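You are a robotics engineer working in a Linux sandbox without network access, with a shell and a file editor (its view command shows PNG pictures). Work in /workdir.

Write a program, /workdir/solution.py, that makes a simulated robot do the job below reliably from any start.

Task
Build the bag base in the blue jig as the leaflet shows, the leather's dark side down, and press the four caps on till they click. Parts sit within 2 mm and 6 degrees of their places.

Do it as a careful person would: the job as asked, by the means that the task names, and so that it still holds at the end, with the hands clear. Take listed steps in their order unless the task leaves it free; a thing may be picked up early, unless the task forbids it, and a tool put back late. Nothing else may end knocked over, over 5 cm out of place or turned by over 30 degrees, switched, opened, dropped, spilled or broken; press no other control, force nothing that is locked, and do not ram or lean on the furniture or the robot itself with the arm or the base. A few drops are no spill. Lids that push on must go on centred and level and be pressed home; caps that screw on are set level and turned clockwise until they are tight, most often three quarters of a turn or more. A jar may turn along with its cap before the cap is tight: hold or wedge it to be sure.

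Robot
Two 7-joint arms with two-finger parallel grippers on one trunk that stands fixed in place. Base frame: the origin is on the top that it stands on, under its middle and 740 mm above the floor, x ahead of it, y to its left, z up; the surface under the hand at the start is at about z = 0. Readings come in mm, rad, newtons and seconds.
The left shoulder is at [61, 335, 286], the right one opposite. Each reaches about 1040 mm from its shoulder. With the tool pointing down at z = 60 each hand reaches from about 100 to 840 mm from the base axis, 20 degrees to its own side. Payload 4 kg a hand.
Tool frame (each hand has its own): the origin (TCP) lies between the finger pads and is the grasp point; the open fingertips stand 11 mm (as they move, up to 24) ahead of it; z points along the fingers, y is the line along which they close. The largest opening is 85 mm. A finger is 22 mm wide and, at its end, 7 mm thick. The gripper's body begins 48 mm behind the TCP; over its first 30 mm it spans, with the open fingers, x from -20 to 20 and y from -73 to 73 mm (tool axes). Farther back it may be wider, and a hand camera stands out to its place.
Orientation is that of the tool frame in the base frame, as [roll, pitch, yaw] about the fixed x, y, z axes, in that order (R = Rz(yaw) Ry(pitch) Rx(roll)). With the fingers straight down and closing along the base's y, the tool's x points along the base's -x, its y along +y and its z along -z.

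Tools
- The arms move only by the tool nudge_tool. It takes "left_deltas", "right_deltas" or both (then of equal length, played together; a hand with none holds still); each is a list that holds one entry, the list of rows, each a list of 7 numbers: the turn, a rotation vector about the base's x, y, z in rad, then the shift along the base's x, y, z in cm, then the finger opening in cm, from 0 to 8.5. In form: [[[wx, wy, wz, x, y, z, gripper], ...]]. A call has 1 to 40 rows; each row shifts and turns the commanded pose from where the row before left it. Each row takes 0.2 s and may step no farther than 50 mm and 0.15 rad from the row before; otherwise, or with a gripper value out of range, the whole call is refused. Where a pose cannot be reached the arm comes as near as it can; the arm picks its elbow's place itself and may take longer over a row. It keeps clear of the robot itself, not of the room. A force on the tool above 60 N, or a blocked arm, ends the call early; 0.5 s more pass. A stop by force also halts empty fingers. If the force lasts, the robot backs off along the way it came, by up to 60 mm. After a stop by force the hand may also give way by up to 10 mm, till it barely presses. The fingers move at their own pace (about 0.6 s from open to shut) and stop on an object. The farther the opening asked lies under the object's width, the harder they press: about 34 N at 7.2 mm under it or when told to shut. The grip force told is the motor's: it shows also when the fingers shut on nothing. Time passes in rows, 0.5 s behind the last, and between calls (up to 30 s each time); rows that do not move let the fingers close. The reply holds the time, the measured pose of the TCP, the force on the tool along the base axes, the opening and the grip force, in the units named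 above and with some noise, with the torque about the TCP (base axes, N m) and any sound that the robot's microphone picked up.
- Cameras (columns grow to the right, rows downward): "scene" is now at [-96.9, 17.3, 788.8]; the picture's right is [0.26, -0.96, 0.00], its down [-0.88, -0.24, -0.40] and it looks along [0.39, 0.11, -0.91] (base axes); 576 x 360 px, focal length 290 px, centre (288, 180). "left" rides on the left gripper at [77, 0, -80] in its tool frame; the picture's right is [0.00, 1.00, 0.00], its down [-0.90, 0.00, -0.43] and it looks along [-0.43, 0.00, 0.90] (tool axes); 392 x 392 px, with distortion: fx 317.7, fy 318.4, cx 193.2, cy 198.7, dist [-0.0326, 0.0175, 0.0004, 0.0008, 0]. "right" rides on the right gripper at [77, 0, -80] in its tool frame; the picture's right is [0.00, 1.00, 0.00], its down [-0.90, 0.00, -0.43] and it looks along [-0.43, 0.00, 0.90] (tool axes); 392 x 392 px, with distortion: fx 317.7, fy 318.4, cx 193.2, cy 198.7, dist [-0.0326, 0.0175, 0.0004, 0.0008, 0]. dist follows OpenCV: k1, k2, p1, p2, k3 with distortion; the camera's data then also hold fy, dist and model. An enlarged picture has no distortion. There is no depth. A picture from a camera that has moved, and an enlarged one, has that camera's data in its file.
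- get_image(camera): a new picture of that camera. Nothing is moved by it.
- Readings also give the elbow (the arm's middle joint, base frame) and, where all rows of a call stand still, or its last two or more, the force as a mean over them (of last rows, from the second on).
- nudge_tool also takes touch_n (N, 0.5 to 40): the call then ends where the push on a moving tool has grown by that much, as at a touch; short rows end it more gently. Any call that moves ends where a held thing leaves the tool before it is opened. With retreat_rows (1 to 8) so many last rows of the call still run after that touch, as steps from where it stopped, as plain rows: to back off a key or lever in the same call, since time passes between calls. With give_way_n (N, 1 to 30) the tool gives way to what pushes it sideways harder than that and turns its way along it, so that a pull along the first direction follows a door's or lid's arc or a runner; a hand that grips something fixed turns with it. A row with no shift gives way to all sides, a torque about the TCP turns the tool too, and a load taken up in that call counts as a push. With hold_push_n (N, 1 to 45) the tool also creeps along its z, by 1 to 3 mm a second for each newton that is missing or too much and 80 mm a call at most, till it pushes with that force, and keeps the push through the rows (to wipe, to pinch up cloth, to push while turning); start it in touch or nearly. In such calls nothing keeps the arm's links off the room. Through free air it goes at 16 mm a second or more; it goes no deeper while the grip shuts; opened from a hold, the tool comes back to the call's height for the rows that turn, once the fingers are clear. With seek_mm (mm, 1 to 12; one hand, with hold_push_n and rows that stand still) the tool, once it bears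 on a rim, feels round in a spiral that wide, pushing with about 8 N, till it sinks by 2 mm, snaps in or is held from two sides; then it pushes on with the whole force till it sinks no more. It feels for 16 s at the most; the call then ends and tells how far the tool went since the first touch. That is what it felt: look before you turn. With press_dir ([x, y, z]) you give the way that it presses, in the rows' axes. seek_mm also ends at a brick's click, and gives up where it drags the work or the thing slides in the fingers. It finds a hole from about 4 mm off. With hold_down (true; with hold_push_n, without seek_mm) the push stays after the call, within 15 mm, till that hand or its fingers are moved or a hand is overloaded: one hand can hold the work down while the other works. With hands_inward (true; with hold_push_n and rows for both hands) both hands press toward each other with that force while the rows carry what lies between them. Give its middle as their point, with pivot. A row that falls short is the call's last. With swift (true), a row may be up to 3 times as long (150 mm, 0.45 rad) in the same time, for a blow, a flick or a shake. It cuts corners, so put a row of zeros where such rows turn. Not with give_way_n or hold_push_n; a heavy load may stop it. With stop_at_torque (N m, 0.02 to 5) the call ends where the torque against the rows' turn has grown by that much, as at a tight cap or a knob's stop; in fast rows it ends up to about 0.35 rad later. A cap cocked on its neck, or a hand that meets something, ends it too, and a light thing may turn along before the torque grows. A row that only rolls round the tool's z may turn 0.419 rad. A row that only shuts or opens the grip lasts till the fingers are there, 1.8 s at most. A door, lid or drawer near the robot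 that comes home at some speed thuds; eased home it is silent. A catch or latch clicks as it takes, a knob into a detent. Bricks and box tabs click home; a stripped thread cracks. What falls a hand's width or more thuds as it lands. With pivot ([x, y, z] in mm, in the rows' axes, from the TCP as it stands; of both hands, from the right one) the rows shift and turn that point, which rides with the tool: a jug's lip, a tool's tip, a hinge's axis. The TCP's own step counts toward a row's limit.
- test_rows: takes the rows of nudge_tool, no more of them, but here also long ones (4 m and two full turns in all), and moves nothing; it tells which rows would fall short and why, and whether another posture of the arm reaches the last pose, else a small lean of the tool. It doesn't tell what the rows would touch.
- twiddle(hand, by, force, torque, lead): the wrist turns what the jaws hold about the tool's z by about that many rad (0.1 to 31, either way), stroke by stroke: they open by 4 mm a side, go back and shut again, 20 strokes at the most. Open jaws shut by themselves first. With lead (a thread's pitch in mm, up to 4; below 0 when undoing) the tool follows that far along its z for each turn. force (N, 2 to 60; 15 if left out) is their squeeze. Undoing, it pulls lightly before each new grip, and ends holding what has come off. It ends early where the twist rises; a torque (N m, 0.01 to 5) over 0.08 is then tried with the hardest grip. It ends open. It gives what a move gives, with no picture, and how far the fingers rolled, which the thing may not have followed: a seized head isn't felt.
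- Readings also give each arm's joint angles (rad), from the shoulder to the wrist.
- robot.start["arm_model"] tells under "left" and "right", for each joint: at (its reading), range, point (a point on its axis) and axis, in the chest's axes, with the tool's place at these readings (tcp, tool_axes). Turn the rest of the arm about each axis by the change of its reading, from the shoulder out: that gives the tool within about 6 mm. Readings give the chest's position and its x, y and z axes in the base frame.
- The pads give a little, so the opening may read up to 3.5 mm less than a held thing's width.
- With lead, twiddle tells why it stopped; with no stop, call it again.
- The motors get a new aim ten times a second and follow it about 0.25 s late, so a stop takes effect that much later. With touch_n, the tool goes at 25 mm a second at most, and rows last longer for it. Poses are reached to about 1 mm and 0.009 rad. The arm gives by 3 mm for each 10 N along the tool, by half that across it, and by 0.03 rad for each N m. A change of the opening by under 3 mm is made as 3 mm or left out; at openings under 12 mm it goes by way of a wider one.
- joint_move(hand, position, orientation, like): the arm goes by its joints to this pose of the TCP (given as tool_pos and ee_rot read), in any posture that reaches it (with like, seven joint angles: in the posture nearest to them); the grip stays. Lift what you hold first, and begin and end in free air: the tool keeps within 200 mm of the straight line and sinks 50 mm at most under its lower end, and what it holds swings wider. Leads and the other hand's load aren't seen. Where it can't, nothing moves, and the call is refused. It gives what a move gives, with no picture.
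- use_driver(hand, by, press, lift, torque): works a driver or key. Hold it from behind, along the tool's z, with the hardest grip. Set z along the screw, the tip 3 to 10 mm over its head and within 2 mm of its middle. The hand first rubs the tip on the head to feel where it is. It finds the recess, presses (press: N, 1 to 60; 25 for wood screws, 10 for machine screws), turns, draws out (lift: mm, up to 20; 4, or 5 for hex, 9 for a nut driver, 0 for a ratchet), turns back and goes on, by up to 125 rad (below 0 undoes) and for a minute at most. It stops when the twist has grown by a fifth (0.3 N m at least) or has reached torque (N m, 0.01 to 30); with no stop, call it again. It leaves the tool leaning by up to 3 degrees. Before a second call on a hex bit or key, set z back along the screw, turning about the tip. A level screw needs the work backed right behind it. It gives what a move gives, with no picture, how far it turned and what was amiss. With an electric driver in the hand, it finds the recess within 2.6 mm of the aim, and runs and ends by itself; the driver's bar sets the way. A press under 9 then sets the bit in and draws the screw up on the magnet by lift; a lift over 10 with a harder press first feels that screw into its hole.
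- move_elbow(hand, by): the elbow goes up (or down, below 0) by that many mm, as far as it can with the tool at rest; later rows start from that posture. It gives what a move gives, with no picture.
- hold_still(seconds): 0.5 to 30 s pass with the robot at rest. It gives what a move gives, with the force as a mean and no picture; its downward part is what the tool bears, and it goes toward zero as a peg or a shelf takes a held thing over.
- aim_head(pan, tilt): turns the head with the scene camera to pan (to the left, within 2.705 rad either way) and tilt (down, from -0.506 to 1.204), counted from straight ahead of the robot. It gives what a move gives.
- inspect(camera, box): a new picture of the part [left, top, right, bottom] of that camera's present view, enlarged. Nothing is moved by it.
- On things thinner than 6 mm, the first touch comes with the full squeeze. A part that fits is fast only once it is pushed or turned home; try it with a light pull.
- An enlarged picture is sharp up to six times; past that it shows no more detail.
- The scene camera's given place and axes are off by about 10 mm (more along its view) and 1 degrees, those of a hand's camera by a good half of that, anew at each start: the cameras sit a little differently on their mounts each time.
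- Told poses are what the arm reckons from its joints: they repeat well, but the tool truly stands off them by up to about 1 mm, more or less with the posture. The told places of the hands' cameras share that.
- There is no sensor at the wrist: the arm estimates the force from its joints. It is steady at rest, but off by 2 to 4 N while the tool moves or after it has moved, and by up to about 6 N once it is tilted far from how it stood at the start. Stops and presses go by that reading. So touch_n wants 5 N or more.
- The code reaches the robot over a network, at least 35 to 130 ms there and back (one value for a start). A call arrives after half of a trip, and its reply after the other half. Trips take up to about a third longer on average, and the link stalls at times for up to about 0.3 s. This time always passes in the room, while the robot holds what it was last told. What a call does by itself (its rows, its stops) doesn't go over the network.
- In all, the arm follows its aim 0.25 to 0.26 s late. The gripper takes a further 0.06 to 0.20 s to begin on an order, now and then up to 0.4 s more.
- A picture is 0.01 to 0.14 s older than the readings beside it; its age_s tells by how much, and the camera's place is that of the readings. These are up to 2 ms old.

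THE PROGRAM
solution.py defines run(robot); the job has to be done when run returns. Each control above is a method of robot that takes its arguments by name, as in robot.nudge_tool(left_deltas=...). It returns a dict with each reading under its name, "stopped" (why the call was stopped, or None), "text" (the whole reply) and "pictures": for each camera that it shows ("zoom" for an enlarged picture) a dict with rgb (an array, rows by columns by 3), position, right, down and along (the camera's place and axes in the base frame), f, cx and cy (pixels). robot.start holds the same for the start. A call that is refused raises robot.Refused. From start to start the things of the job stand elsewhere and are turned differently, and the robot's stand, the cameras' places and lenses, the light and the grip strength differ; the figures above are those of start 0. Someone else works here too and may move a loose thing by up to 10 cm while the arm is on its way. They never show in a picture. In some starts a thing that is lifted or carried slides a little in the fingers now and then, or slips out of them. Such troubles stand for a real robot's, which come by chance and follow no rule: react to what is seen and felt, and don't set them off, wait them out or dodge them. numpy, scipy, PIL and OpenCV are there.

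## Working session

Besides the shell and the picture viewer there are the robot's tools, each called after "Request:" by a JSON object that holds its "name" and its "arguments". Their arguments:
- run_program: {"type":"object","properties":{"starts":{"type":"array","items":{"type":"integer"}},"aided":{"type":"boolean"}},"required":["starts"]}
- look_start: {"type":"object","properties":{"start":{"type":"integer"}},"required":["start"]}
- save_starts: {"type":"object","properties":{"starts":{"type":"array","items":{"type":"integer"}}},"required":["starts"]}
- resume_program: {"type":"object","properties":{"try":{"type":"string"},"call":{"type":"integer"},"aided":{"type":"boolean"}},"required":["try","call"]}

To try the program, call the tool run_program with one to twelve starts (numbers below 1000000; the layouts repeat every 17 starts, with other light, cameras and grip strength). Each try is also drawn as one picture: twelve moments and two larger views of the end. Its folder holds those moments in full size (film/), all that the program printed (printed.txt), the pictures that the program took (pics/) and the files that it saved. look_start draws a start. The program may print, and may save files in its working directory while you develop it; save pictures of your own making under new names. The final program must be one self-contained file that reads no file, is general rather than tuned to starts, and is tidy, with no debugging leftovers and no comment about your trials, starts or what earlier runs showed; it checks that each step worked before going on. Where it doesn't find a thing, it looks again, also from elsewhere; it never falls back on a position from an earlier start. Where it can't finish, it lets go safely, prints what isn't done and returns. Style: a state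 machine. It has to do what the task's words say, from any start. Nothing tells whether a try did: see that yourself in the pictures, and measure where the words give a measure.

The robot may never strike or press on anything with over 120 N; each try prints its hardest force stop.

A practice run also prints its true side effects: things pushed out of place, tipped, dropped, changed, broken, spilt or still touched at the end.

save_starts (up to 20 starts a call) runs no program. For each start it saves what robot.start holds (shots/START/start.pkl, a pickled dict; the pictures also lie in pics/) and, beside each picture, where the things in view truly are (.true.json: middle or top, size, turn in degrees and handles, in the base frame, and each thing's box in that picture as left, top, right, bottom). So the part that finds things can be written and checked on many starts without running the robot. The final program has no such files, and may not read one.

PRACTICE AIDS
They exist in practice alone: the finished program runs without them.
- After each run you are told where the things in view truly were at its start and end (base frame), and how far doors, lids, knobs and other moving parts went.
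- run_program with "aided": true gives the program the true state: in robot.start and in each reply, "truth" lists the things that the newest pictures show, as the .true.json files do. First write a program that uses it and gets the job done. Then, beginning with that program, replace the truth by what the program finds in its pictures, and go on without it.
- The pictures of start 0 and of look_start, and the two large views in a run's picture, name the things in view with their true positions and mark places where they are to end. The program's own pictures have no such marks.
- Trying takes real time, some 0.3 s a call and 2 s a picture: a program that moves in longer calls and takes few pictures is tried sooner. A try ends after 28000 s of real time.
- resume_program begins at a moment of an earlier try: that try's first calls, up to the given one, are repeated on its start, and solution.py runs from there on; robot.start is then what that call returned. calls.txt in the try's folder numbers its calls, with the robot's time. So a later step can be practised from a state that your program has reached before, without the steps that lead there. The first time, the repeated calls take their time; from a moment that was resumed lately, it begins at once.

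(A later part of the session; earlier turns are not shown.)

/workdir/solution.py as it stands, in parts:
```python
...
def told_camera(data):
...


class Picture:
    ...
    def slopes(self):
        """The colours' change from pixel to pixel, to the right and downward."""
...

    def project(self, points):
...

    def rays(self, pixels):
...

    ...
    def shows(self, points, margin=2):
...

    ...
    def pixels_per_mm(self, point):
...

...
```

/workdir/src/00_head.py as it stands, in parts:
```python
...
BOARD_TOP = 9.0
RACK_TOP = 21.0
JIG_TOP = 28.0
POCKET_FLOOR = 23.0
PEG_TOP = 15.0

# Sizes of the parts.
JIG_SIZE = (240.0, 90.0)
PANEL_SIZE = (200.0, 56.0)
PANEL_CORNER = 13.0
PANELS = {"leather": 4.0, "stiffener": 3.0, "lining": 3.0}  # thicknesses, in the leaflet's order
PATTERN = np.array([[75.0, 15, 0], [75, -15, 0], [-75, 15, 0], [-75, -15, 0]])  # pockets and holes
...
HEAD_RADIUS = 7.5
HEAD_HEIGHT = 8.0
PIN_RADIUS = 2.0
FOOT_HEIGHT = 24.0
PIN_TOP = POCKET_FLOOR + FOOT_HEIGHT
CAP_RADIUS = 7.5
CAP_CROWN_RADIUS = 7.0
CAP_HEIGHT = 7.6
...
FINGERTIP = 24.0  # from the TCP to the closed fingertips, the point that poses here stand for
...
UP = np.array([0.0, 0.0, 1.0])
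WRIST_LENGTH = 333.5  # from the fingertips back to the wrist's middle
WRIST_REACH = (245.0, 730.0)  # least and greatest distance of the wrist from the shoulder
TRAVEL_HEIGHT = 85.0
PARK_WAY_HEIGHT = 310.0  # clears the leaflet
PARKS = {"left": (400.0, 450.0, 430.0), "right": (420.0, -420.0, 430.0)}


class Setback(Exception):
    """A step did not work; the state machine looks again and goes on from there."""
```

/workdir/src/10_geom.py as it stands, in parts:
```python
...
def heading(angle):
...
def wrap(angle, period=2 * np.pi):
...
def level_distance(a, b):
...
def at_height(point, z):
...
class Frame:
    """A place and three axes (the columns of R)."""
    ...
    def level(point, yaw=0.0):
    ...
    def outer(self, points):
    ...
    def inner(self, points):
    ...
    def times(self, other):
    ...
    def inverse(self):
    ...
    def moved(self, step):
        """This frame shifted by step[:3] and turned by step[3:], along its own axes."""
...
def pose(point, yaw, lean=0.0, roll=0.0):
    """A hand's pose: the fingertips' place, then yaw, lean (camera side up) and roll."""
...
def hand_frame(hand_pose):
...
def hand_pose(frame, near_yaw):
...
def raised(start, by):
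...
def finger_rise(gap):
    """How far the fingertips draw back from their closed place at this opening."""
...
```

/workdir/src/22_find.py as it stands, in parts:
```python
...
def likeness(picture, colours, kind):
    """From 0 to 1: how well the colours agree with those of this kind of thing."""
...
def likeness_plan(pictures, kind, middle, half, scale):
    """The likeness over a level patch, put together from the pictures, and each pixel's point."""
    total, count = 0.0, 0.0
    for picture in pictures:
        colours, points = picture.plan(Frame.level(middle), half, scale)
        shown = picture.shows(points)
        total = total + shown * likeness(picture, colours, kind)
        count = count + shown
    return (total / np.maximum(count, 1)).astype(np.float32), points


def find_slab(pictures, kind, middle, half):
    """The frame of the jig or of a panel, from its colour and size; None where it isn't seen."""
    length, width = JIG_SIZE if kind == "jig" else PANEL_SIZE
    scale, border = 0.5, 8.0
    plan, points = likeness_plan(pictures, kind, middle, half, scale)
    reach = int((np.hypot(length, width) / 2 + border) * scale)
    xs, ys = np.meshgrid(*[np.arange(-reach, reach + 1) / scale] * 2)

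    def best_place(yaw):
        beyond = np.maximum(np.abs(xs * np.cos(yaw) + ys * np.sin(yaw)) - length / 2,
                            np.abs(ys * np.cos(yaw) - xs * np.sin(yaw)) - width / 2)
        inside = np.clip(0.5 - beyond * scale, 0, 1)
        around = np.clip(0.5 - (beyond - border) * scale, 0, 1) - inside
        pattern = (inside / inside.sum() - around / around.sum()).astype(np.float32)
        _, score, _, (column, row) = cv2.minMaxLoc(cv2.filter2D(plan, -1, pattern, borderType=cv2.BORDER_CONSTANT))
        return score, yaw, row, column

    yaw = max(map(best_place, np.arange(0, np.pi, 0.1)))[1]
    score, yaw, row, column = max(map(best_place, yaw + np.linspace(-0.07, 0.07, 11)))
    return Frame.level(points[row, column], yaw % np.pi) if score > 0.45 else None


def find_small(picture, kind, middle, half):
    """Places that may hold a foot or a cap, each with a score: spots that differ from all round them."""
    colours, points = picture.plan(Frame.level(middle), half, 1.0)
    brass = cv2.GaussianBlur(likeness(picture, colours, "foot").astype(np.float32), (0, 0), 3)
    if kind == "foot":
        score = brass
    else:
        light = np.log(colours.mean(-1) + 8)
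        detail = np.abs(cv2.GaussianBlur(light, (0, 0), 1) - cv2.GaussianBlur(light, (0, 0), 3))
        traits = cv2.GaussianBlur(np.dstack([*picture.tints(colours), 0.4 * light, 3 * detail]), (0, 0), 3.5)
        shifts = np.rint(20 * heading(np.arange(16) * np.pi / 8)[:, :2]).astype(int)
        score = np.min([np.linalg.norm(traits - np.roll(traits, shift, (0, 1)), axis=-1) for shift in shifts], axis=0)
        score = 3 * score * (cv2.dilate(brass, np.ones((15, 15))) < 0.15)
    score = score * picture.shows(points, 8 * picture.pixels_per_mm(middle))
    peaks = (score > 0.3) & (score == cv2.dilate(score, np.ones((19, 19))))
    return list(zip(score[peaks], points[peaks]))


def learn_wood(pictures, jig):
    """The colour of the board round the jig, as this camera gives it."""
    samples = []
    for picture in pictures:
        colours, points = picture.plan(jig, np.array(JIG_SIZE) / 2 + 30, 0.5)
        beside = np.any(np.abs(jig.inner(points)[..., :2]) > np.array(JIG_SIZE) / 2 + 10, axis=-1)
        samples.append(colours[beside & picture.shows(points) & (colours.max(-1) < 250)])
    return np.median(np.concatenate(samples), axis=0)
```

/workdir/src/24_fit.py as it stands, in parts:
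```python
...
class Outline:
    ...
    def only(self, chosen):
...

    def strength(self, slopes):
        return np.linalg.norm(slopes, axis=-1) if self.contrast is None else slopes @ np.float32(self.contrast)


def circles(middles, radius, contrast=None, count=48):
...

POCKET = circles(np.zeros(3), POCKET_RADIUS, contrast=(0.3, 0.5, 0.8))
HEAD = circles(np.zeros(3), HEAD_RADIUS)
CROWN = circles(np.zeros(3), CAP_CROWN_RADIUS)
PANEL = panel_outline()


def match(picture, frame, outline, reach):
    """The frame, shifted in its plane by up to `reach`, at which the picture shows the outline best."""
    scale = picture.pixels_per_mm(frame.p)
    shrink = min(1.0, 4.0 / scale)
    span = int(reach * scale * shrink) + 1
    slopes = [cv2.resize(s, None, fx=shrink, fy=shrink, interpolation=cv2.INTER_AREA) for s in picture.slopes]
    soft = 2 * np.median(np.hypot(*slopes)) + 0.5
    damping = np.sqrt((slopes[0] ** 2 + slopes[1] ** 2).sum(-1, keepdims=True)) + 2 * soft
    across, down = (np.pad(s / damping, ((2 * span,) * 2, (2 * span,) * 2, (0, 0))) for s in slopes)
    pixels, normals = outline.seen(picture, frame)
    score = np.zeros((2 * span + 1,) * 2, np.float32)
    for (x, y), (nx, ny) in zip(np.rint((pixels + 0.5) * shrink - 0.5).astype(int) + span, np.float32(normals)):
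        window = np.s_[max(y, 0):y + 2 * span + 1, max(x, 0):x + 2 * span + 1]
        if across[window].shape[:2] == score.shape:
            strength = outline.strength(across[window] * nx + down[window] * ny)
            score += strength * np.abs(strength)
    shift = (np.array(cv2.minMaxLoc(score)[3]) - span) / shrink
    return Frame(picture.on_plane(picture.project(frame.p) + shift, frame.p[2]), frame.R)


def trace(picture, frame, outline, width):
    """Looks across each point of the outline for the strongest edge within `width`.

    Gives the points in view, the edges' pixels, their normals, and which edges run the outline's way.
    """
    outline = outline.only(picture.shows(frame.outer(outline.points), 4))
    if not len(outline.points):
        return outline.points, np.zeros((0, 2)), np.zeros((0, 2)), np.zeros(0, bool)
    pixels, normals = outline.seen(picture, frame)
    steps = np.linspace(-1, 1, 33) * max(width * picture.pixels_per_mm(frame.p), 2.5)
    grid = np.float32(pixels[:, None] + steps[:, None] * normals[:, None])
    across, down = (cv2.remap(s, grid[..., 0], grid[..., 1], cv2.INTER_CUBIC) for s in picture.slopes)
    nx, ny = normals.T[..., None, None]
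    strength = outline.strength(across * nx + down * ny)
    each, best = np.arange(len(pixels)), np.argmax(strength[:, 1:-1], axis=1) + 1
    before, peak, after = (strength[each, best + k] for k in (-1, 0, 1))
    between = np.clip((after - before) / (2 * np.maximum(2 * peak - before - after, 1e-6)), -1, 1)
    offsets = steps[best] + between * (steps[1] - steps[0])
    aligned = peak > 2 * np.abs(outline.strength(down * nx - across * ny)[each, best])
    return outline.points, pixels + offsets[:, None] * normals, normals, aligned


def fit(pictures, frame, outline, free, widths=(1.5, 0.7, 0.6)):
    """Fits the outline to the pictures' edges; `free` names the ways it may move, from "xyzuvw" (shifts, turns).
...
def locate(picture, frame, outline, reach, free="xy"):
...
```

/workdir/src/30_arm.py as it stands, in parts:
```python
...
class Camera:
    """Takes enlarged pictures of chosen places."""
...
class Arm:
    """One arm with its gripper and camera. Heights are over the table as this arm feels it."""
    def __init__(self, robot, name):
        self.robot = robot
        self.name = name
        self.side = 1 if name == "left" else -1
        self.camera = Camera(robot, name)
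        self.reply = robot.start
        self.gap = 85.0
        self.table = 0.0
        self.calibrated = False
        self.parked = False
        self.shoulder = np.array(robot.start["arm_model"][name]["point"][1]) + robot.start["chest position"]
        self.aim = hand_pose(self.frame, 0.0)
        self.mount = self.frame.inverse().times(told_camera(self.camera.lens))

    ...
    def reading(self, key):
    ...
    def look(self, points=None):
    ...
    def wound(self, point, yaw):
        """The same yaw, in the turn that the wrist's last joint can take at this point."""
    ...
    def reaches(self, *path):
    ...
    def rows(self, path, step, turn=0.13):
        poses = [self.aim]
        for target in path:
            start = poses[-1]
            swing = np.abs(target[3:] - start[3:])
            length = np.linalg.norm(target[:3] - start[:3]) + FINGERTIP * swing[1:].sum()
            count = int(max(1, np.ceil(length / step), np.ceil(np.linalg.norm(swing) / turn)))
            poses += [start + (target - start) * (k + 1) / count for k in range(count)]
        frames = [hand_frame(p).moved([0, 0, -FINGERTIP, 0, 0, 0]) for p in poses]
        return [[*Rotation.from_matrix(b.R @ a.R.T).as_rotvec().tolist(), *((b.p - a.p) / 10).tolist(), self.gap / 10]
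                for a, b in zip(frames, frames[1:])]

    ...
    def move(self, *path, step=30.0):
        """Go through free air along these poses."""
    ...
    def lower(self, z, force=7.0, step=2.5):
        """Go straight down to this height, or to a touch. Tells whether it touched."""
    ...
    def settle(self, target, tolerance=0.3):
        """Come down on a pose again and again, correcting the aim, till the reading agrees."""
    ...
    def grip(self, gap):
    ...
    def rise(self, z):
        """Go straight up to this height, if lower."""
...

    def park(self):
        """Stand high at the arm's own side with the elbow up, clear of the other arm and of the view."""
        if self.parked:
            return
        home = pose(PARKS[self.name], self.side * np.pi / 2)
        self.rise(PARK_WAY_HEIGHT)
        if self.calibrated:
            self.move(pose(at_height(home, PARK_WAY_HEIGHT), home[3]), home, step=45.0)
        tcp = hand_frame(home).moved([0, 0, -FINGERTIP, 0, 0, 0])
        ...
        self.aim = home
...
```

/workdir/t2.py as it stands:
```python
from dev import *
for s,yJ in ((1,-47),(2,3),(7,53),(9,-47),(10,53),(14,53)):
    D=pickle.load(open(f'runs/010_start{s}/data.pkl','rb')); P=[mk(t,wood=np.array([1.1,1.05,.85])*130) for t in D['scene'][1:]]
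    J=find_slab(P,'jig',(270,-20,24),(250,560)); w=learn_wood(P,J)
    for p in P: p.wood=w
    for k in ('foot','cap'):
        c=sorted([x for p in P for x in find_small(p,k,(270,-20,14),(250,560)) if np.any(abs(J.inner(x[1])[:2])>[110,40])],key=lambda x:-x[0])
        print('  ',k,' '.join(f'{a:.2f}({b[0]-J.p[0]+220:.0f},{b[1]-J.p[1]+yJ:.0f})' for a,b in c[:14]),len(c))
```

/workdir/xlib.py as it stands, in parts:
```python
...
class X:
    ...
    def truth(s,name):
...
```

```bash
cd /workdir && python - <<'EOF'
p='/workdir/src/24_fit.py'; s=open(p).read()
s=s.replace('''    def strength(self, slopes):
        return np.linalg.norm(slopes, axis=-1) if self.contrast is None else slopes @ np.float32(self.contrast)
''','''    def slopes(self, picture):
        if self.contrast is None:
            return picture.slopes
        return [(slope @ np.float32(self.contrast))[..., None] for slope in picture.slopes]

    def strength(self, slopes):
        return np.linalg.norm(slopes, axis=-1) if self.contrast is None else slopes[..., 0]
''')
s=s.replace('''    slopes = [cv2.resize(s, None, fx=shrink, fy=shrink, interpolation=cv2.INTER_AREA) for s in picture.slopes]
''','''    slopes = [np.atleast_3d(cv2.resize(s, None, fx=shrink, fy=shrink, interpolation=cv2.INTER_AREA))
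              for s in outline.slopes(picture)]
''')
s=s.replace('''(cv2.remap(s, grid[..., 0], grid[..., 1], cv2.INTER_CUBIC) for s in picture.slopes)''','''(np.atleast_3d(cv2.remap(s, grid[..., 0], grid[..., 1], cv2.INTER_CUBIC))
                    for s in outline.slopes(picture))''')
s=s.replace('contrast=(0.3, 0.5, 0.8)','contrast=(-0.5, 0.0, 1.0)')
s=s.replace('''HEAD = circles(np.zeros(3), HEAD_RADIUS)
CROWN = circles(np.zeros(3), CAP_CROWN_RADIUS)
''','''HEAD = circles(np.zeros(3), HEAD_RADIUS)
PIN = circles(np.zeros(3), PIN_RADIUS, contrast=(0.0, -1.0, 0.0), count=32)
CROWN = circles(np.zeros(3), CAP_CROWN_RADIUS)
''')
s+='''def pattern_frame(places):
    """The level frame that lays the hole pattern best on these four places."""
    middle = np.mean(places, axis=0)
    turn = np.sum(((places - middle) @ [1, 1j, 0]) * (PATTERN @ [1, -1j, 0]))
    return Frame.level(middle, np.angle(turn))


def calibrate_camera(sights, jig, error):
    """Finds a hand camera's error and the jig's frame from sights (picture, pocket's number, pixel)."""
    def misses(x):
        pockets = Frame.level((x[6], x[7], JIG_TOP), x[8]).outer(PATTERN)
        for picture, _, _ in sights:
            picture.camera = picture.told.moved(x[:6])
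        return np.concatenate([x[:3] / 100, x[3:6] * 5]
                              + [picture.project(pockets[k]) - pixel for picture, k, pixel in sights])

    x = least_squares(misses, [*error, *jig.p[:2], jig.yaw], loss="soft_l1", f_scale=0.4, x_scale="jac").x
    return x[:6], Frame.level((x[6], x[7], JIG_TOP), x[8]), float(np.std(misses(x)[6:]))


def axis_frame(point, yaw, tilt):
    """The frame of a round part whose axis is tilted from upright toward the heading `yaw`."""
    return Frame(np.array(point, float), Rotation.from_euler("ZY", [yaw, tilt]).as_matrix())


def fit_brass(pictures, near):
    """Lays a foot's silhouette, at any tilt, on the brass near this point. Gives its frame and the support."""
    rim = heading(np.arange(24) * np.pi / 12)
    head = np.vstack([rim * HEAD_RADIUS, rim * HEAD_RADIUS - UP * (HEAD_HEIGHT - 1), rim * 6.6 - UP * HEAD_HEIGHT])
    pin = np.vstack([rim * PIN_RADIUS, rim * PIN_RADIUS + UP * (PIN_LENGTH - 2.5), rim + UP * PIN_LENGTH])
    ways = heading(np.arange(120) * np.pi / 60)[:, :2].T
    borders = []
    for picture in pictures:
        brass = likeness(picture, cv2.GaussianBlur(picture.rgb, (0, 0), 1), "foot") > 0.5
        scale = picture.pixels_per_mm(near)
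        lines = [line[:, 0] for line in cv2.findContours(np.uint8(brass), cv2.RETR_EXTERNAL, cv2.CHAIN_APPROX_NONE)[0]
                 if cv2.contourArea(line) > 8 * scale ** 2
                 and np.linalg.norm(line[:, 0].mean(0) - picture.project(near)) < 18 * scale]
        if not lines:
            return None, 0.0
        border = np.vstack(lines)
        borders.append((picture, scale, border[::len(border) // 70 + 1]))

    def misses(x):
        frame = axis_frame(x[:3], x[3], x[4])
        return np.concatenate([
            np.min([np.max(border @ ways - np.max(picture.project(frame.outer(shape)) @ ways, axis=0), axis=1)
                    for shape in (head, pin)], axis=0) / scale for picture, scale, border in borders])

    starts = [(yaw, np.pi / 2) for yaw in np.arange(8) * np.pi / 4] + [(0.0, 0.1)]
    best = min((least_squares(misses, [*near, *start], loss="soft_l1", f_scale=0.4, x_scale=[1, 1, 1, 0.1, 0.1],
                              max_nfev=25) for start in starts), key=lambda result: result.cost)
    return axis_frame(best.x[:3], *best.x[3:]), float(np.mean(np.abs(best.fun) < 0.7))


def match_in_space(pictures, near, outline, free):
    """Finds a level circle of unknown height in two pictures taken from different places."""
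    first = match(pictures[0], Frame.level(near), outline, 10)
    ray = pictures[0].rays(pictures[0].project(first.p))
    guesses = [Frame.level(first.p + ray * (z - first.p[2]) / ray[2]) for z in np.arange(5.0, 56.0, 2.0)]
    return max((fit(pictures, guess, outline, free) for guess in guesses), key=lambda found: found[1])


def measure_foot(pictures, near):
    """A foot's frame (on its axis, where the pin leaves the head), or None."""
    rough, share = fit_brass(pictures, near)
    if rough is None:
        return None
    if rough.tilt < 0.9:
        frame, support = match_in_space(pictures, rough.p, HEAD, "xyzuv")
        if support > 0.6:
            return frame
    return rough if share > 0.6 else None


def measure_cap(pictures, near):
    """A cap's frame (in the middle of its crown), or None."""
    frame, support = match_in_space(pictures, near, CROWN, "xyz")
    return frame if support > 0.55 else None


'''
open(p,'w').write(s)

p='/workdir/src/22_find.py'; s=open(p).read()
s=s.replace('''    total, count = 0.0, 0.0
    for picture in pictures:
        colours, points = picture.plan(Frame.level(middle), half, scale)
        shown = picture.shows(points)
        total = total + shown * likeness(picture, colours, kind)
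        count = count + shown
    return (total / np.maximum(count, 1)).astype(np.float32), points
''','''    plan = 0.0
    for picture in pictures:
        colours, points = picture.plan(Frame.level(middle), half, scale)
        plan = np.maximum(plan, picture.shows(points) * likeness(picture, colours, kind))
    return plan.astype(np.float32), points
''')
a=s.index('    def best_place'); b=s.index('        _, score, _')
s=s[:a]+'''    def rectangle(yaw, size):
        beyond = np.maximum(np.abs(xs * np.cos(yaw) + ys * np.sin(yaw)) - size[0] / 2,
                            np.abs(ys * np.cos(yaw) - xs * np.sin(yaw)) - size[1] / 2)
        return np.clip(0.5 - beyond * scale, 0, 1)

    def best_place(yaw):
        inside = rectangle(yaw, size)
        around = rectangle(yaw, size + 2 * border) - inside
        if kind == "jig":
            inside -= rectangle(yaw, PANEL_SIZE)  # where panels may cover it
        pattern = (inside / inside.sum() - around / around.sum()).astype(np.float32)
'''+s[b:]
s=s.replace('length, width = JIG_SIZE if kind == "jig" else PANEL_SIZE','size = JIG_SIZE if kind == "jig" else PANEL_SIZE').replace('np.hypot(length, width)','np.hypot(*size)')
s=s.replace('np.array(JIG_SIZE)','JIG_SIZE')
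s=s.replace('''        score = 3 * score * (cv2.dilate(brass, np.ones((15, 15))) < 0.15)
''','''        wood = cv2.GaussianBlur(likeness(picture, colours, "board").astype(np.float32), (0, 0), 3)
        on_wood = np.median([np.roll(wood, shift, (0, 1)) for shift in shifts], axis=0) * (1 - wood)
        score = 3 * score * (1 + on_wood) * (cv2.dilate(brass, np.ones((15, 15))) < 0.15)
''')
open(p,'w').write(s)

p='/workdir/src/00_head.py'; s=open(p).read()
s=s.replace('JIG_SIZE = (240.0, 90.0)','JIG_SIZE = np.array([240.0, 90.0])').replace('PANEL_SIZE = (200.0, 56.0)','PANEL_SIZE = np.array([200.0, 56.0])')
s=s.replace('''FOOT_HEIGHT = 24.0
PIN_TOP = POCKET_FLOOR + FOOT_HEIGHT
''','''PIN_LENGTH = 16.0
HEAD_TOP = POCKET_FLOOR + HEAD_HEIGHT
PIN_TOP = HEAD_TOP + PIN_LENGTH
STACK_TOPS = HEAD_TOP + np.cumsum([0.0, *PANELS.values()])  # with no, one, two and three panels on
''')
s=s.replace('''RACK_TOP = 21.0
''','').replace('PEG_TOP = 15.0\n','')
s=s.replace('TRAVEL_HEIGHT = 85.0\nPARK_WAY_HEIGHT = 310.0  # clears the leaflet\n','''TRAVEL_HEIGHT = 70.0
OVERVIEW_HEIGHT = 310.0  # clears all that stands on the table
GATES = {"left": (280.0, 120.0, 200.0), "right": (280.0, -120.0, 200.0)}  # on the way to and from the parks
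''')
s=s.replace('''

class Setback''','''WORK_MIDDLE, WORK_HALF = (270.0, -20.0), (250.0, 560.0)  # the part of the table that is searched
MOST_SETBACKS = 40


class Setback''')
open(p,'w').write(s)

p='/workdir/src/30_arm.py'; s=open(p).read()
a=s.index('    def park(self)')
s=s[:a]+'''    def route(self, target):
        """The way to a pose: up to the travelling height, across, and down."""
        return [pose(at_height(end, max(end[2], TRAVEL_HEIGHT)), *end[3:]) for end in (self.aim, target)] + [target]

    def travel(self, target):
        self.move(*self.route(target))

    def view(self, point, yaw, distance):
        """The upright pose from which the camera has this point in the middle of its picture."""
        yaw = self.wound(point, yaw)
        lens = hand_frame(pose(np.zeros(3), yaw)).times(self.lens_place)
        return pose(point - lens.outer([0, 0, distance]), yaw)

    def come_out(self):
        if self.parked:
            self.move(pose(GATES[self.name], self.side * np.pi / 2), step=45.0)

    def park(self):
        """Stand high at the arm's own side with the elbow up, clear of the other arm and of the view."""
        if self.parked:
            return
        home = pose(PARKS[self.name], self.side * np.pi / 2)
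        if self.has_parked:
            self.rise(TRAVEL_HEIGHT)
            self.move(pose(at_height(GATES[self.name], max(self.aim[2], GATES[self.name][2])), home[3]), home, step=45.0)
        else:
            self.rise(OVERVIEW_HEIGHT)
        tcp = hand_frame(home).moved([0, 0, -FINGERTIP, 0, 0, 0])
        bearing = self.side * self.bearing(home)
        like = [-bearing, 0.2, 0.0, 1.2, 0.0, 1.7, np.pi / 2 + bearing]
        self.reply = self.robot.joint_move(hand=self.name, position=(tcp.p + UP * self.table).tolist(), like=like,
                                           orientation=Rotation.from_matrix(tcp.R).as_euler("xyz").tolist())
        self.aim = home
        self.parked = self.has_parked = True


'''
s=s.replace('''        self.parked = False
        self.shoulder''','''        self.parked = self.has_parked = False
        self.shoulder''')
s=s.replace('''            count = int(max(1, np.ceil(length / step), np.ceil(np.linalg.norm(swing) / turn)))''','''            count = int(max(np.ceil(length / step), np.ceil(np.linalg.norm(swing) / turn), len(poses) == 1))''')
open(p,'w').write(s)

p='/workdir/src/10_geom.py'; s=open(p).read()
s+='''def hand_points(gap):
    """Points on the outside of the fingers and of the gripper's body, in the hand's frame."""
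    sections = ((0, 11, 7), (8, 11, 9), (20, 11, 14), (38, 20, 25), (70, 20, 35))  # height, half width, thickness
    fingers = [(x, side * (gap / 2 + y), -height - finger_rise(gap)) for height, half, thickness in sections
               for x in np.linspace(-half, half, 5) for y in (0, thickness / 2, thickness) for side in (-1, 1)]
    body = [46 * heading(angle) - UP * height for angle in np.arange(12) * np.pi / 6 for height in range(100, 240, 20)]
    return np.array(fingers + body)


def clearance(points, boxes):
    """The least distance of the points from boxes, each given by its top's frame and its half size."""
    least = np.inf
    for top, half in boxes:
        local = top.inner(points)
        least = min(least, np.maximum((np.abs(local[:, :2]) - half).max(1), local[:, 2]).min())
    return least


def around(point, half):
    """The corners of a level square round a point."""
    return point + half * np.array([[1, 1, 0], [1, -1, 0], [-1, 1, 0], [-1, -1, 0]])


'''
open(p,'w').write(s)
EOF
cat > src/40_build.py <<'EOF'
# ---------------------------------------------------------------- the job

OPENINGS = {"foot": 14.0, "cap": 24.0, "panel": 68.0}  # on the way down to a part, and to let it go
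WIDTHS = {"foot": 2 * PIN_RADIUS, "cap": 2 * CAP_RADIUS, "panel": PANEL_SIZE[1]}
SQUEEZES = {"foot": 0.0, "cap": 0.0, "panel": 50.0}


def shape_of(kind):
    return "panel" if kind in PANELS else kind


@dataclass
class Held:
    kind: str
    frame: Frame  # the part in the hand
    origin: Frame  # where it lay


class Builder:
    """The state machine. Each state is a method that gives the next one, or raises a Setback."""

    def __init__(self, robot):
        self.robot = robot
        self.arms = [Arm(robot, "left"), Arm(robot, "right")]
        self.arm = self.arms[0]  # the one at work
        self.scene = Camera(robot, "scene")
        self.scene.wood = np.array([140.0, 134.0, 109.0])
        self.jig = None  # the middle of its top, x along it
        self.sightings = {}  # kind: rough frames of the loose ones, best first
        self.stands = []  # boxes round the rack and the pegs
        self.bare = []  # points of the board where nothing lies
        self.feet = [False] * 4
        self.layers = 0
        self.caps = [False] * 4
        self.held = None
        self.setbacks = 0

    def run(self):
        state = self.survey
        while state is not None:
            try:
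                state = state()
            except (Setback, self.robot.Refused) as setback:
                self.setbacks += 1
                print(f"Setback while at '{state.__name__}': {setback}")
                state = self.recover if self.setbacks < MOST_SETBACKS else None

    @property
    def wanted(self):
        """The kind of part that the leaflet asks for next."""
        if not all(self.feet):
            return "foot"
        return list(PANELS)[self.layers] if self.layers < len(PANELS) else "cap"

    # -- helpers

    def use(self, arm):
        for other in self.arms:
            if other is not arm:
                other.park()
        self.arm = arm
        arm.come_out()

    def boxes(self, but_near=None):
        """What the hand has to keep clear of."""
        boxes = [(self.jig, JIG_SIZE / 2 - 9), (self.jig.moved([0, 0, -4, 0, 0, 0]), JIG_SIZE / 2), *self.stands]
        boxes += [(Frame.level(at_height(place, PIN_TOP + 2)), 4.0)
                  for place, filled in zip(self.jig.outer(PATTERN), self.feet) if filled]
        boxes += [(Frame.level(at_height(foot.p, 33.0)), 9.0) for foot in self.sightings["foot"]]
        return [box for box in boxes if but_near is None or level_distance(box[0].p, but_near) > 14]

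    def strain(self, arm, path):
        """How ill a path suits an arm: near the ends of its reach, or of its wrist's turn."""
        comfort = min(arm.comfort(target) for target in path)
        twist = max(abs(target[3] - arm.bearing(target) - arm.side * np.pi) for target in path)
        return (max(0.0, 15 - comfort) / 10 + 10 * max(0.0, twist - 2.7) + 0.1 * abs(path[0][3] - arm.aim[3])
                + 1.0 * (arm is not self.arm))

    def choose(self, options):
        """Takes the cheapest of the options (cost, arm, path) that is in reach; gives its path."""
        ranked = sorted(options, key=lambda option: option[0] + self.strain(*option[1:]))[:40]
        for arm in dict.fromkeys(option[1] for option in ranked):
            self.use(arm)
            for _, _, path in [option for option in ranked if option[1] is arm]:
                if arm.reaches(*arm.route(path[0]), *path[1:]):
                    return path
        raise Setback("no way to reach it")

    def small_grasps(self, arm, kind, part):
        """Ways (cost, pose) to take a foot by its pin, or a cap by its sides."""
        points, boxes = hand_points(OPENINGS[kind]), self.boxes(but_near=part.p)
        axis = part.R[:, 2]
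        if part.tilt < 0.9:
            tips = part.outer([0, 0, 3.0 if kind == "foot" else 1.2 - CAP_HEIGHT])
            ways = [(2 * abs(lean), pose(tips + UP * 5 * abs(lean), yaw, lean))
                    for yaw in np.arange(12) * np.pi / 6 for lean in (0.0, 0.2, -0.2)]
        else:
            tips = part.outer([0, 0, 12.5]) - UP * 5
            yaw = np.arctan2(-axis[1], -axis[0])
            ways = [(5 * abs(turn) + 2 * abs(lean), pose(tips + UP * 8 * abs(lean), yaw + turn, lean))
                    for turn in (0.0, 0.2, -0.2, 0.4, -0.4) for lean in (0.0, 0.2, -0.2)]
        for _, grasp in ways:
            grasp[3] = arm.wound(grasp, grasp[3])
        return [(cost + max(0.0, 6 - clearance(hand_frame(grasp).outer(points), boxes)), grasp) for cost, grasp in ways]

    def panel_grasps(self, arm, kind, part):
        """Ways (cost, pose) to take a panel across its width."""
        ways = []
        for offset in (0.0, 30.0, -30.0, 72.0, -72.0):
            for turn in (0.0, np.pi):
                for lean in (0.0, 0.2, -0.2):
                    tips = part.outer([offset, 0, -PANELS[kind] - 2.5 - finger_rise(WIDTHS["panel"])])
                    grasp = pose(tips, arm.wound(tips, part.yaw + turn), lean)
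                    ways.append((abs(offset) / 50 + 5 * abs(lean) + 0.3 * abs(grasp[3] - arm.side * np.pi / 2), grasp))
        return ways

    def jig_yaw(self, arm, across):
        """A yaw of the hand with its camera along the jig, or across it toward the robot."""
        usual = 0.0 if across else arm.side * np.pi / 2
        return arm.wound(self.jig.p, usual + wrap(self.jig.yaw + across * np.pi / 2 - usual, np.pi))

    def take_jig(self, frame):
        """Note the jig's new place, keeping its pockets' numbers."""
        self.jig = Frame.level(at_height(frame.p, JIG_TOP), self.jig.yaw + wrap(frame.yaw - self.jig.yaw, np.pi))

    def carrying(self, target, yaw):
        """The pose that brings the held part, upright, to this point, with the hand at about this yaw."""
        hand = Frame.level(target, yaw).times(self.held.frame.inverse())
        return hand_pose(hand, yaw)

    def part_height(self):
        return self.arm.frame.times(self.held.frame).p[2]

    def let_go(self, gap):
        self.arm.grip(gap)
        self.held = None

    # -- states

    def survey(self):
        """Park both arms and look over the table with the scene camera."""
        for arm in self.arms[::-1]:
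            arm.park()
        self.robot.aim_head(pan=0.0, tilt=1.2)
        told = told_camera(self.robot.get_image(camera="scene")["pictures"]["scene"])
        tiles = [np.array([x, y, 14.0]) for x in (130.0, 390.0) for y in (-370.0, -30.0, 310.0)]
        pictures = [self.scene.picture(told, around(tile, np.array([150, 190, 0]))) for tile in tiles]
        jig = find_slab(pictures, "jig", (*WORK_MIDDLE, 24.0), WORK_HALF)
        if jig is None:
            raise Setback("the jig is not in sight")
        if self.jig is None:
            self.jig = jig
            self.scene.wood = learn_wood(pictures, jig)
        self.take_jig(jig)
        for picture in pictures:
            picture.wood = self.scene.wood
        for kind in list(PANELS)[self.layers:]:
            panel = find_slab(pictures, kind, (*WORK_MIDDLE, 24.0), WORK_HALF)
            self.sightings[kind] = [panel] if panel else []
        for kind in ("foot", "cap"):
            found = sorted((spot for picture, tile in zip(pictures, tiles)
                            for spot in find_small(picture, kind, tile, (170.0, 230.0))), key=lambda spot: -spot[0])
            self.sightings[kind] = []
            for _, point in found:
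                if (np.any(np.abs(jig.inner(point)[:2]) > JIG_SIZE / 2 - 5)
                        and all(level_distance(point, other.p) > 12 for other in self.sightings[kind])):
                    self.sightings[kind].append(Frame.level(point))
        if not self.stands:
            self.stands = [(panel, PANEL_SIZE / 2 + 8) for kind in PANELS for panel in self.sightings[kind]]
            self.stands += [(Frame.level(at_height(cap.p, 24.0)), 9.0) for cap in self.sightings["cap"][:4]]
        wood, points = likeness_plan(pictures, "board", (*WORK_MIDDLE, BOARD_TOP), WORK_HALF, 0.5)
        room = cv2.distanceTransform(np.uint8(cv2.blur(wood, (3, 3)) > 0.4), cv2.DIST_L2, 3) * 2
        self.bare = list(points[::10, ::10][room[::10, ::10] > 35])
        if all(arm.calibrated for arm in self.arms):
            return self.inspect
        return self.calibrate

    def calibrate(self):
        """Find how a hand's camera truly sits, from the empty pockets, and feel the jig's height."""
        arm = next(arm for arm in self.arms[::-1] if not arm.calibrated)
        self.use(arm)
        arm.camera.wood = self.scene.wood
        arm.gap = 85.0
        arm.travel(arm.view(self.jig.p, self.jig_yaw(arm, False), 270.0))
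        jig = find_slab([arm.look()], "jig", at_height(self.jig.p, 24.0), 180.0)
        if jig is None:
            raise Setback("the jig is not where it was seen")
        scene_jig = self.jig
        self.take_jig(jig)
        arm.gap = 0.0
        arm.travel(pose(self.jig.p + UP * 8, self.jig_yaw(arm, False)))
        if not arm.lower(JIG_TOP - 7, step=1.0) or abs(arm.pose[2] - JIG_TOP) > 3:
            raise Setback("the jig's top is not where it should be")
        arm.table += arm.pose[2] - JIG_TOP
        arm.aim = arm.pose
        arm.rise(JIG_TOP + 15)
        arm.gap = 85.0
        sights, along = [], self.jig_yaw(arm, False)
        for turn, shift in ((0.0, 50.0), (0.0, -50.0), (1.0, 0.0), (-np.pi / 2, -50.0), (-np.pi / 2, 50.0), (-0.8, 0.0)):
            arm.travel(arm.view(self.jig.outer([0, shift, 0]), along + arm.side * turn, 195.0))
            picture = arm.look(self.jig.outer(PATTERN * [1.35, 2.7, 1]))
            for k, place in enumerate(self.jig.outer(PATTERN)):
                pocket, support = locate(picture, Frame.level(place), POCKET, 13)
                if support > 0.6:
                    sights.append((picture, k, picture.project(pocket.p)))
            if len(sights) < 3:
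                raise Setback("the pockets are not seen")
            arm.camera.error, self.jig, scatter = calibrate_camera(sights, self.jig, arm.camera.error)
        if len(sights) < 18 or scatter > 0.8:
            arm.camera.error = np.zeros(6)
            raise Setback("the views of the pockets do not agree")
        arm.camera.wood = learn_wood([arm.look()], self.jig)
        arm.calibrated = True
        if arm is self.arms[-1]:
            self.correct_scene(self.jig.p - scene_jig.p)
        return self.seek if all(arm.calibrated for arm in self.arms) else self.calibrate

    def correct_scene(self, shift):
        """Bring the scene camera, and what it has shown, in line with the hands."""
        told = told_camera(self.robot.get_image(camera="scene")["pictures"]["scene"])
        self.scene.error = self.scene.error + np.append(shift @ told.R, np.zeros(3))
        for frame in {id(f): f for f in [*sum(self.sightings.values(), []), *(top for top, _ in self.stands)]}.values():
            frame.p = frame.p + shift
        self.bare = [point + shift for point in self.bare]

    def inspect(self):
        """Look at the jig from close by and note what is properly in it."""
        arm = self.arm
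        self.use(arm)
        arm.gap = 85.0
        arm.travel(arm.view(self.jig.p, self.jig_yaw(arm, True), 200.0))
        picture = arm.look(self.jig.outer(PATTERN * [1.8, 4, 1]))
        jig = find_slab([picture], "jig", at_height(self.jig.p, 24.0), 150.0)
        if jig is None or level_distance(jig.p, self.jig.p) > 20:
            raise Setback("the jig is not where it was seen")
        self.take_jig(jig)
        middle = picture.plan(Frame.level(at_height(jig.p, 36.0), jig.yaw), (50, 15), 0.5)[0]
        kinds = ["jig", *PANELS]
        top = int(np.argmax([likeness(picture, middle, kind).mean() for kind in kinds]))
        if top == 0:
            self.layers = 0
            places = []
            for k, place in enumerate(self.jig.outer(PATTERN)):
                head = Frame.level(at_height(place, HEAD_TOP))
                self.feet[k] = likeness(picture, picture.plan(head, 5, 1)[0], "foot").mean() > 0.4
                found, support = locate(picture, *((head, HEAD) if self.feet[k] else (Frame.level(place), POCKET)), 7)
                if support < 0.5:
                    raise Setback("a pocket is neither empty nor properly filled")
                places.append(found.p)
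            self.take_jig(pattern_frame(np.array(places)))
        else:
            panel, support = locate(picture, Frame.level(at_height(jig.p, STACK_TOPS[top]), self.jig.yaw), PANEL, 7, "xyw")
            panel, support = fit([picture], panel, PANEL, "xyzuvw")
            if support < 0.5 or np.abs(panel.outer(PATTERN)[:, 2] - STACK_TOPS[top]).max() > 1.5:
                raise Setback("the panel does not lie flat on the stack")
            self.layers = top
            self.take_jig(panel)
        return self.finish if all(self.caps) else self.seek

    def seek(self):
        """Look closely at the next part, and take it."""
        kind = self.wanted
        if not self.sightings[kind]:
            raise Setback(f"no {kind} is in sight")
        rough = self.sightings[kind].pop(0)
        part = self.measure_panel(kind, rough) if kind in PANELS else self.measure_small(kind, rough)
        return self.grasp(kind, part)

    def measure_small(self, kind, rough):
        options = []
        for arm in self.arms:
            for cost, grasp in self.small_grasps(arm, kind, rough):
                back = pose(rough.p + UP * 80 + 60 * heading(grasp[3]), *grasp[3:])
                options.append((cost, arm, [back, pose(rough.p + UP * 48, *grasp[3:]), grasp]))
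        for arm in self.arms:
            arm.gap = 40.0
        first, second, _ = self.choose(options)
        arm = self.arm
        arm.travel(first)
        pictures = [arm.look(around(rough.p, 32))]
        spots = [point for _, point in find_small(pictures[0], kind, rough.p, 60.0)]
        if not spots:
            raise Setback(f"the {kind} is not where it was seen")
        near = min(spots, key=lambda point: level_distance(point, rough.p))
        arm.travel(pose(near + UP * 48, *second[3:]))
        pictures.append(arm.look(around(near, 24)))
        part = measure_foot(pictures, near) if kind == "foot" else measure_cap(pictures, near)
        if part is None:
            raise Setback(f"the {kind} could not be measured")
        return part

    def measure_panel(self, kind, rough):
        options = []
        for arm in self.arms:
            arm.gap = 85.0
            for cost, grasp in self.panel_grasps(arm, kind, rough):
                for shift in (0.0, 35.0):
                    view = arm.view(rough.p + [shift, 0, 0], grasp[3], 215.0)
                    options.append((cost + shift / 100, arm, [view, grasp]))
        view, _ = self.choose(options)
        self.arm.travel(view)
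        picture = self.arm.look()
        slab = find_slab([picture], kind, rough.p, 150.0)
        if slab is None:
            raise Setback(f"the {kind} is not where it was seen")
        part, _ = fit([picture], slab, PANEL, "xyzw", widths=(5.0, 2.5, 1.5))
        part, support = fit([picture], part, PANEL, "xyzuvw")
        if support < 0.5:
            raise Setback(f"the {kind} could not be measured")
        return part

    def grasp(self, kind, part):
        arm, shape = self.arm, shape_of(kind)
        arm.gap = OPENINGS[shape]
        ways = self.panel_grasps(arm, kind, part) if kind in PANELS else self.small_grasps(arm, kind, part)
        grasp, = self.choose([(cost, arm, [grasp]) for cost, grasp in ways])
        above = raised(grasp, 17.0 if shape == "foot" else 10.0)
        arm.travel(above)
        arm.settle(above, 0.5)
        if arm.lower(arm.aim[2] - above[2] + grasp[2]):
            raise Setback(f"the fingers met something beside the {kind}")
        arm.grip(SQUEEZES[shape])
        if not -2.5 < arm.opening - WIDTHS[shape] < 1.5:
            raise Setback(f"the fingers missed the {kind}")
        hand = arm.frame
        if kind in PANELS:
            part = part.moved([0, 0, 0, 0, 0, np.pi * (abs(wrap(part.yaw - grasp[3])) > np.pi / 2)])
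        elif part.tilt < 0.1:
            part = Frame.level(part.p, arm.pose[3])
        self.held = Held(kind, hand.inverse().times(part), part)
        self.held.frame.p[1] = 0.0
        arm.look(around(part.p, 22) if kind not in PANELS else None)
        arm.move(raised(arm.aim, 12.0), step=6.0)
        if part.tilt > 0.1 and kind not in PANELS:
            return self.set_down
        return {"foot": self.fit_foot, "panel": self.fit_panel, "cap": self.fit_cap}[shape]

    def look_at_place(self, point, yaw, height, half):
        """A picture of this point from straight above it."""
        arm = self.arm
        lean = self.carrying(point, yaw)[4]
        lens = hand_frame(pose(np.zeros(3), yaw, lean)).times(arm.lens_place)
        arm.travel(pose(at_height(point - lens.p + 8 * -heading(yaw), height), yaw, lean))
        return arm.look(around(point, half))

    def fit_foot(self):
        arm = self.arm
        k = self.feet.index(False)
        yaw = self.jig_yaw(arm, True)
        place = self.jig.outer(PATTERN[k])
        pocket, support = locate(self.look_at_place(place, yaw, TRAVEL_HEIGHT, 20), Frame.level(place), POCKET, 10)
        if support < 0.6:
            raise Setback("the pocket is not where it was seen")
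        above = self.carrying(pocket.p + UP * (HEAD_HEIGHT + 3), yaw)
        arm.travel(above)
        arm.look(around(arm.frame.p, 22))
        arm.settle(above)
        arm.lower(arm.aim[2] - 3 - (JIG_TOP - POCKET_FLOOR) - 4, step=1.5)
        if self.part_height() > HEAD_TOP + 2:
            raise Setback("the foot did not go into its pocket")
        arm.move(raised(arm.aim, 0.5))
        self.let_go(OPENINGS["foot"])
        return self.inspect

    def fit_panel(self):
        arm, kind = self.arm, self.held.kind
        yaw = self.jig_yaw(arm, False)
        top = STACK_TOPS[self.layers]
        stack = Frame.level(at_height(self.jig.p, top), self.jig.yaw)
        side = heading(yaw + np.pi / 2) * np.sign(heading(yaw + np.pi / 2)[0])
        pictures = []
        for pair in (PATTERN[:2], PATTERN[2:]):
            middle = stack.outer(pair.mean(0))
            arm.travel(pose(at_height(middle + 76 * side, top + 80), yaw, self.carrying(middle, yaw)[4]))
            pictures.append(arm.look(around(middle, 36)))
        if self.layers == 0:
            found = [locate(pictures[k // 2], Frame.level(place), HEAD, 7) for k, place in enumerate(stack.outer(PATTERN))]
            stack, support = pattern_frame(np.array([head.p for head, _ in found])), min(s for _, s in found)
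        else:
            stack, support = fit(pictures, match(pictures[0], stack, PANEL, 7), PANEL, "xyw", widths=(2.5, 1.2, 0.6))
        if support < 0.5:
            raise Setback("the pins are not where they were seen")
        self.take_jig(stack)
        yaw = self.jig_yaw(arm, False)
        arm.travel(self.carrying(at_height(stack.p, PIN_TOP + PANELS[kind] + 12), yaw))
        local = self.held.frame.outer(PANEL.points)
        shown = PANEL.only((local[:, 0] > 16) | (np.abs(local[:, 1]) < 20))
        panel, support = fit([arm.look()], arm.frame.times(self.held.frame), shown, "xyzuvw", widths=(3.0, 1.5, 0.7, 0.6))
        if support < 0.5:
            raise Setback("the panel is not in the hand as it was taken")
        self.held.frame = arm.frame.inverse().times(panel)
        above = self.carrying(at_height(stack.p, PIN_TOP + PANELS[kind] + 2.5), yaw)
        arm.settle(above)
        arm.lower(arm.aim[2] - 2.5 - (PIN_TOP - top) - 3, step=1.5)
        if self.part_height() - PANELS[kind] > PIN_TOP - 4:
            raise Setback("the panel did not go over the pins")
        arm.move(raised(arm.aim, 0.5))
        self.let_go(OPENINGS["panel"])
        return self.inspect

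    def fit_cap(self):
        arm = self.arm
        k = self.caps.index(False)
        yaw = self.jig_yaw(arm, True)
        place = at_height(self.jig.outer(PATTERN[k]), PIN_TOP - 2.5)
        pin, support = locate(self.look_at_place(place, yaw, TRAVEL_HEIGHT, 10), Frame.level(place), PIN, 6)
        if support < 0.5:
            raise Setback("the pin is not where it was seen")
        arm.travel(self.carrying(at_height(pin.p, PIN_TOP + CAP_HEIGHT + 6), yaw))
        cap = arm.frame.times(self.held.frame)
        cap, support = fit([arm.look(around(cap.p, 12))], cap, CROWN, "xy")
        self.held.frame = arm.frame.inverse().times(cap)
        arm.settle(self.carrying(at_height(pin.p, PIN_TOP + CAP_HEIGHT + 2), yaw))
        arm.lower(arm.aim[2] - 12, step=1.0)
        if self.part_height() - CAP_HEIGHT > PIN_TOP - 1.5:
            raise Setback("the cap did not go onto its pin")
        arm.lower(arm.aim[2] - 16, force=30.0, step=1.0)
        arm.lower(arm.aim[2] - 3, force=5.0, step=1.0)
        arm.move(pose(arm.pose[:3] + UP * 0.5, *arm.aim[3:]), step=3.0)
        self.let_go(OPENINGS["cap"])
        arm.rise(TRAVEL_HEIGHT)
        arm.look(around(at_height(pin.p, PIN_TOP), 14))
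        self.caps[k] = True
        return self.inspect

    def set_down(self):
        """Stand the held part on a bare spot of the board, as nearly upright as the hand can lean."""
        arm, held = self.arm, self.held
        axis = held.frame.R[:, 2]
        lean = float(np.clip(np.arctan2(axis[0], -axis[2]), -0.4, 1.05))
        points, boxes = hand_points(OPENINGS["cap"]), self.boxes()
        options = []
        for spot in self.bare:
            for yaw in np.arange(4) * np.pi / 2:
                down = pose(np.zeros(3), arm.wound(spot, yaw), lean)
                down[:3] = spot + UP * HEAD_HEIGHT - hand_frame(down).outer(held.frame.p)
                room = min(clearance(hand_frame(down).outer(points), boxes), clearance(spot[None], boxes) - 20)
                wrist = hand_frame(down).outer([0, 0, -WRIST_LENGTH])
                if wrist[0] < spot[0] + 30:
                    options.append((max(0.0, 15 - room) + level_distance(spot, self.jig.p) / 100, arm,
                                    [pose(at_height(down, TRAVEL_HEIGHT), down[3]), raised(down, 50), down]))
        start, _, down = self.choose(options)
        arm.travel(start)
        arm.move(raised(down, 50), raised(down, 12))
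        if not arm.lower(down[2] - 8, step=1.5):
            raise Setback("the board was not felt")
        spot = arm.frame.times(held.frame).p
        arm.move(raised(arm.aim, 1.0))
        self.let_go(OPENINGS["cap"] + 4)
        arm.move(raised(arm.aim, 50), start)
        self.sightings[held.kind].insert(0, Frame.level(at_height(spot, 14.0)))
        return self.seek

    def recover(self):
        self.arm.rise(TRAVEL_HEIGHT)
        return None

    def finish(self):
        for arm in self.arms:
            arm.park()
        return None


def run(robot):
    Builder(robot).run()
EOF
cat > dbg.py <<'EOF'


# ---- debugging
import time as _time, traceback as _tb
np.set_printoptions(precision=2,suppress=True,linewidth=220)
_log=open('log.txt','w'); _N=[0,None]
def _P(*a): print(f'[{_N[0]}]',*a,file=_log,flush=True)
def _s(x):
    if isinstance(x,Frame): return f'F({x.p} yaw {np.degrees(x.yaw):.2f} tilt {np.degrees(x.tilt):.1f})'
    if isinstance(x,float): return f'{x:.2f}'
    if isinstance(x,(tuple,list)): return '('+', '.join(_s(v) for v in x[:6])+')'
    if isinstance(x,(Picture,Outline,Arm,Builder)): return ''
    return str(x)
_depth=[0]
def _wrapf(name):
    f=globals()[name]
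    def g(*a,**k):
        _depth[0]+=1
        try: r=f(*a,**k)
        finally: _depth[0]-=1
        if _depth[0]==0 or name in('fit_brass','match_in_space'): _P('   ',name,*[v for v in a if isinstance(v,str)],'->',_s(r))
        return r
    globals()[name]=g
for _n in ('fit','locate','find_slab','fit_brass','match_in_space','measure_foot','measure_cap','pattern_frame','calibrate_camera'): _wrapf(_n)
def _wrapm(cls,name,after):
    f=getattr(cls,name)
    def g(self,*a,**k):
        n=_N[0]; r=f(self,*a,**k); _P('  ',name,*after(self,a,r,_N[0]-n)); return r
    g.__name__=name; setattr(cls,name,g)
_wrapm(Arm,'lower',lambda s,a,r,n:(_s(a[0]),r,s.pose,s.reading('wrist_force'),s.opening))
_wrapm(Arm,'settle',lambda s,a,r,n:(n,a[0],(s.pose-a[0])*[1,1,1,1000,1000,1000]))
_wrapm(Arm,'grip',lambda s,a,r,n:(a,s.opening,s.reading('gripper_force')))
_wrapm(Builder,'choose',lambda s,a,r,n:(n,s.arm.name,r[-1]))
def _state(name):
    f=getattr(Builder,name)
    def g(self,*a):
        _P('==',name,self.arm.name,self.arm.reply['t'],self.feet,self.layers,self.caps,_s(self.held.frame) if self.held else '')
        try: r=f(self,*a)
        except Exception as e:
            _P('!!',type(e).__name__,e)
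            if not isinstance(e,Setback): _P(_tb.format_exc())
            raise
        if name=='survey': _P({k:[f.p[:2].round().tolist() for f in v[:6]] for k,v in self.sightings.items()},len(self.bare))
        return r
    g.__name__=name; setattr(Builder,name,g)
for _n in [n for n in 'survey calibrate inspect seek grasp fit_foot fit_panel fit_cap press set_down recover finish sweep give_up flatten'.split() if hasattr(Builder,n)]: _state(_n)
class _Robot:
    def __init__(s,r): s._r=r; s.start=r.start; s.Refused=r.Refused; s.truth={}
    def __getattr__(s,n):
        def g(**k):
            _N[0]+=1; r=getattr(s._r,n)(**k)
            if r.get('stopped') and 'as much as was asked' not in r['stopped']: _P('   STOP',r['stopped'])
            for l in r['text'].split('\n'):
                if any(w in l.lower() for w in('sound','click','thud','heard')): _P('   HEARD',l[:200], [x for x in r if x not in s.start])
            T=[(t['name'].split()[-1] if 'panel' not in t['name'] else t['name'].split()[1],*t['centre'],t['yaw'],t['tilt']) for t in r.get('truth',[]) if any(w in t['name'] for w in('foot','cap','panel','jig'))]
            new=[t for t in T if t not in s.truth]
            if new and r.get('pictures'): _P('      truth',' '.join('%s(%g,%g,%g y%g t%g)'%t for t in new)); s.truth.update({t:1 for t in new})
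            return r
        return g
_run=run
def run(robot): _run(_Robot(robot))
EOF
cat > mk.sh <<'EOF'
#!/bin/bash
cd /workdir
if [ "$1" = clean ]; then cat src/*.py > solution.py; else cat src/*.py dbg.py > solution.py; fi
python -m py_compile solution.py && (python -m pyflakes solution.py 2>/dev/null | head)
EOF
chmod +x mk.sh; ./mk.sh; python t2.py | grep cap
```

```text
   cap 2.19(292,-234) 2.15(293,-283) 1.76(296,-381) 1.60(361,286) 1.55(363,140) 1.51(238,118) 1.49(251,520) 1.47(238,118) 1.45(285,119) 1.43(284,118) 1.42(512,226) 1.37(363,140) 1.36(294,-331) 1.36(224,530) 147
   cap 2.21(297,-286) 2.15(295,-185) 2.14(296,-236) 2.14(295,-185) 1.49(367,200) 1.49(237,177) 1.48(286,178) 1.44(237,177) 1.42(237,177) 1.35(301,-339) 1.34(364,349) 1.25(236,366) 1.23(284,367) 1.21(236,366) 102
   cap 2.21(290,-189) 2.20(540,538) 2.19(291,-189) 2.14(291,-139) 2.11(290,-291) 2.10(291,-240) 1.75(45,-552) 1.57(374,399) 1.57(373,248) 1.52(292,228) 1.47(243,228) 1.40(197,402) 1.23(246,420) 1.21(150,372) 117
   cap 2.25(524,139) 2.20(299,-241) 2.07(300,-293) 1.93(306,-398) 1.84(524,186) 1.69(366,309) 1.60(287,132) 1.60(287,132) 1.47(237,132) 1.42(237,132) 1.42(369,156) 1.34(524,140) 1.30(284,328) 1.30(370,156) 146
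   cap 2.23(293,-188) 2.20(293,-188) 2.17(293,-138) 2.13(293,-289) 2.09(294,-239) 1.54(242,229) 1.54(291,230) 1.51(373,405) 1.49(510,362) 1.46(372,252) 1.44(35,33) 1.38(194,404) 1.22(526,341) 1.21(243,424) 111
   cap 2.27(291,-185) 2.17(291,-135) 2.13(290,-284) 2.12(291,-235) 2.11(291,-234) 2.00(373,407) 1.76(372,253) 1.74(293,-187) 1.57(289,-284) 1.52(147,377) 1.51(195,408) 1.49(254,407) 1.48(291,231) 1.46(289,-284) 131
```

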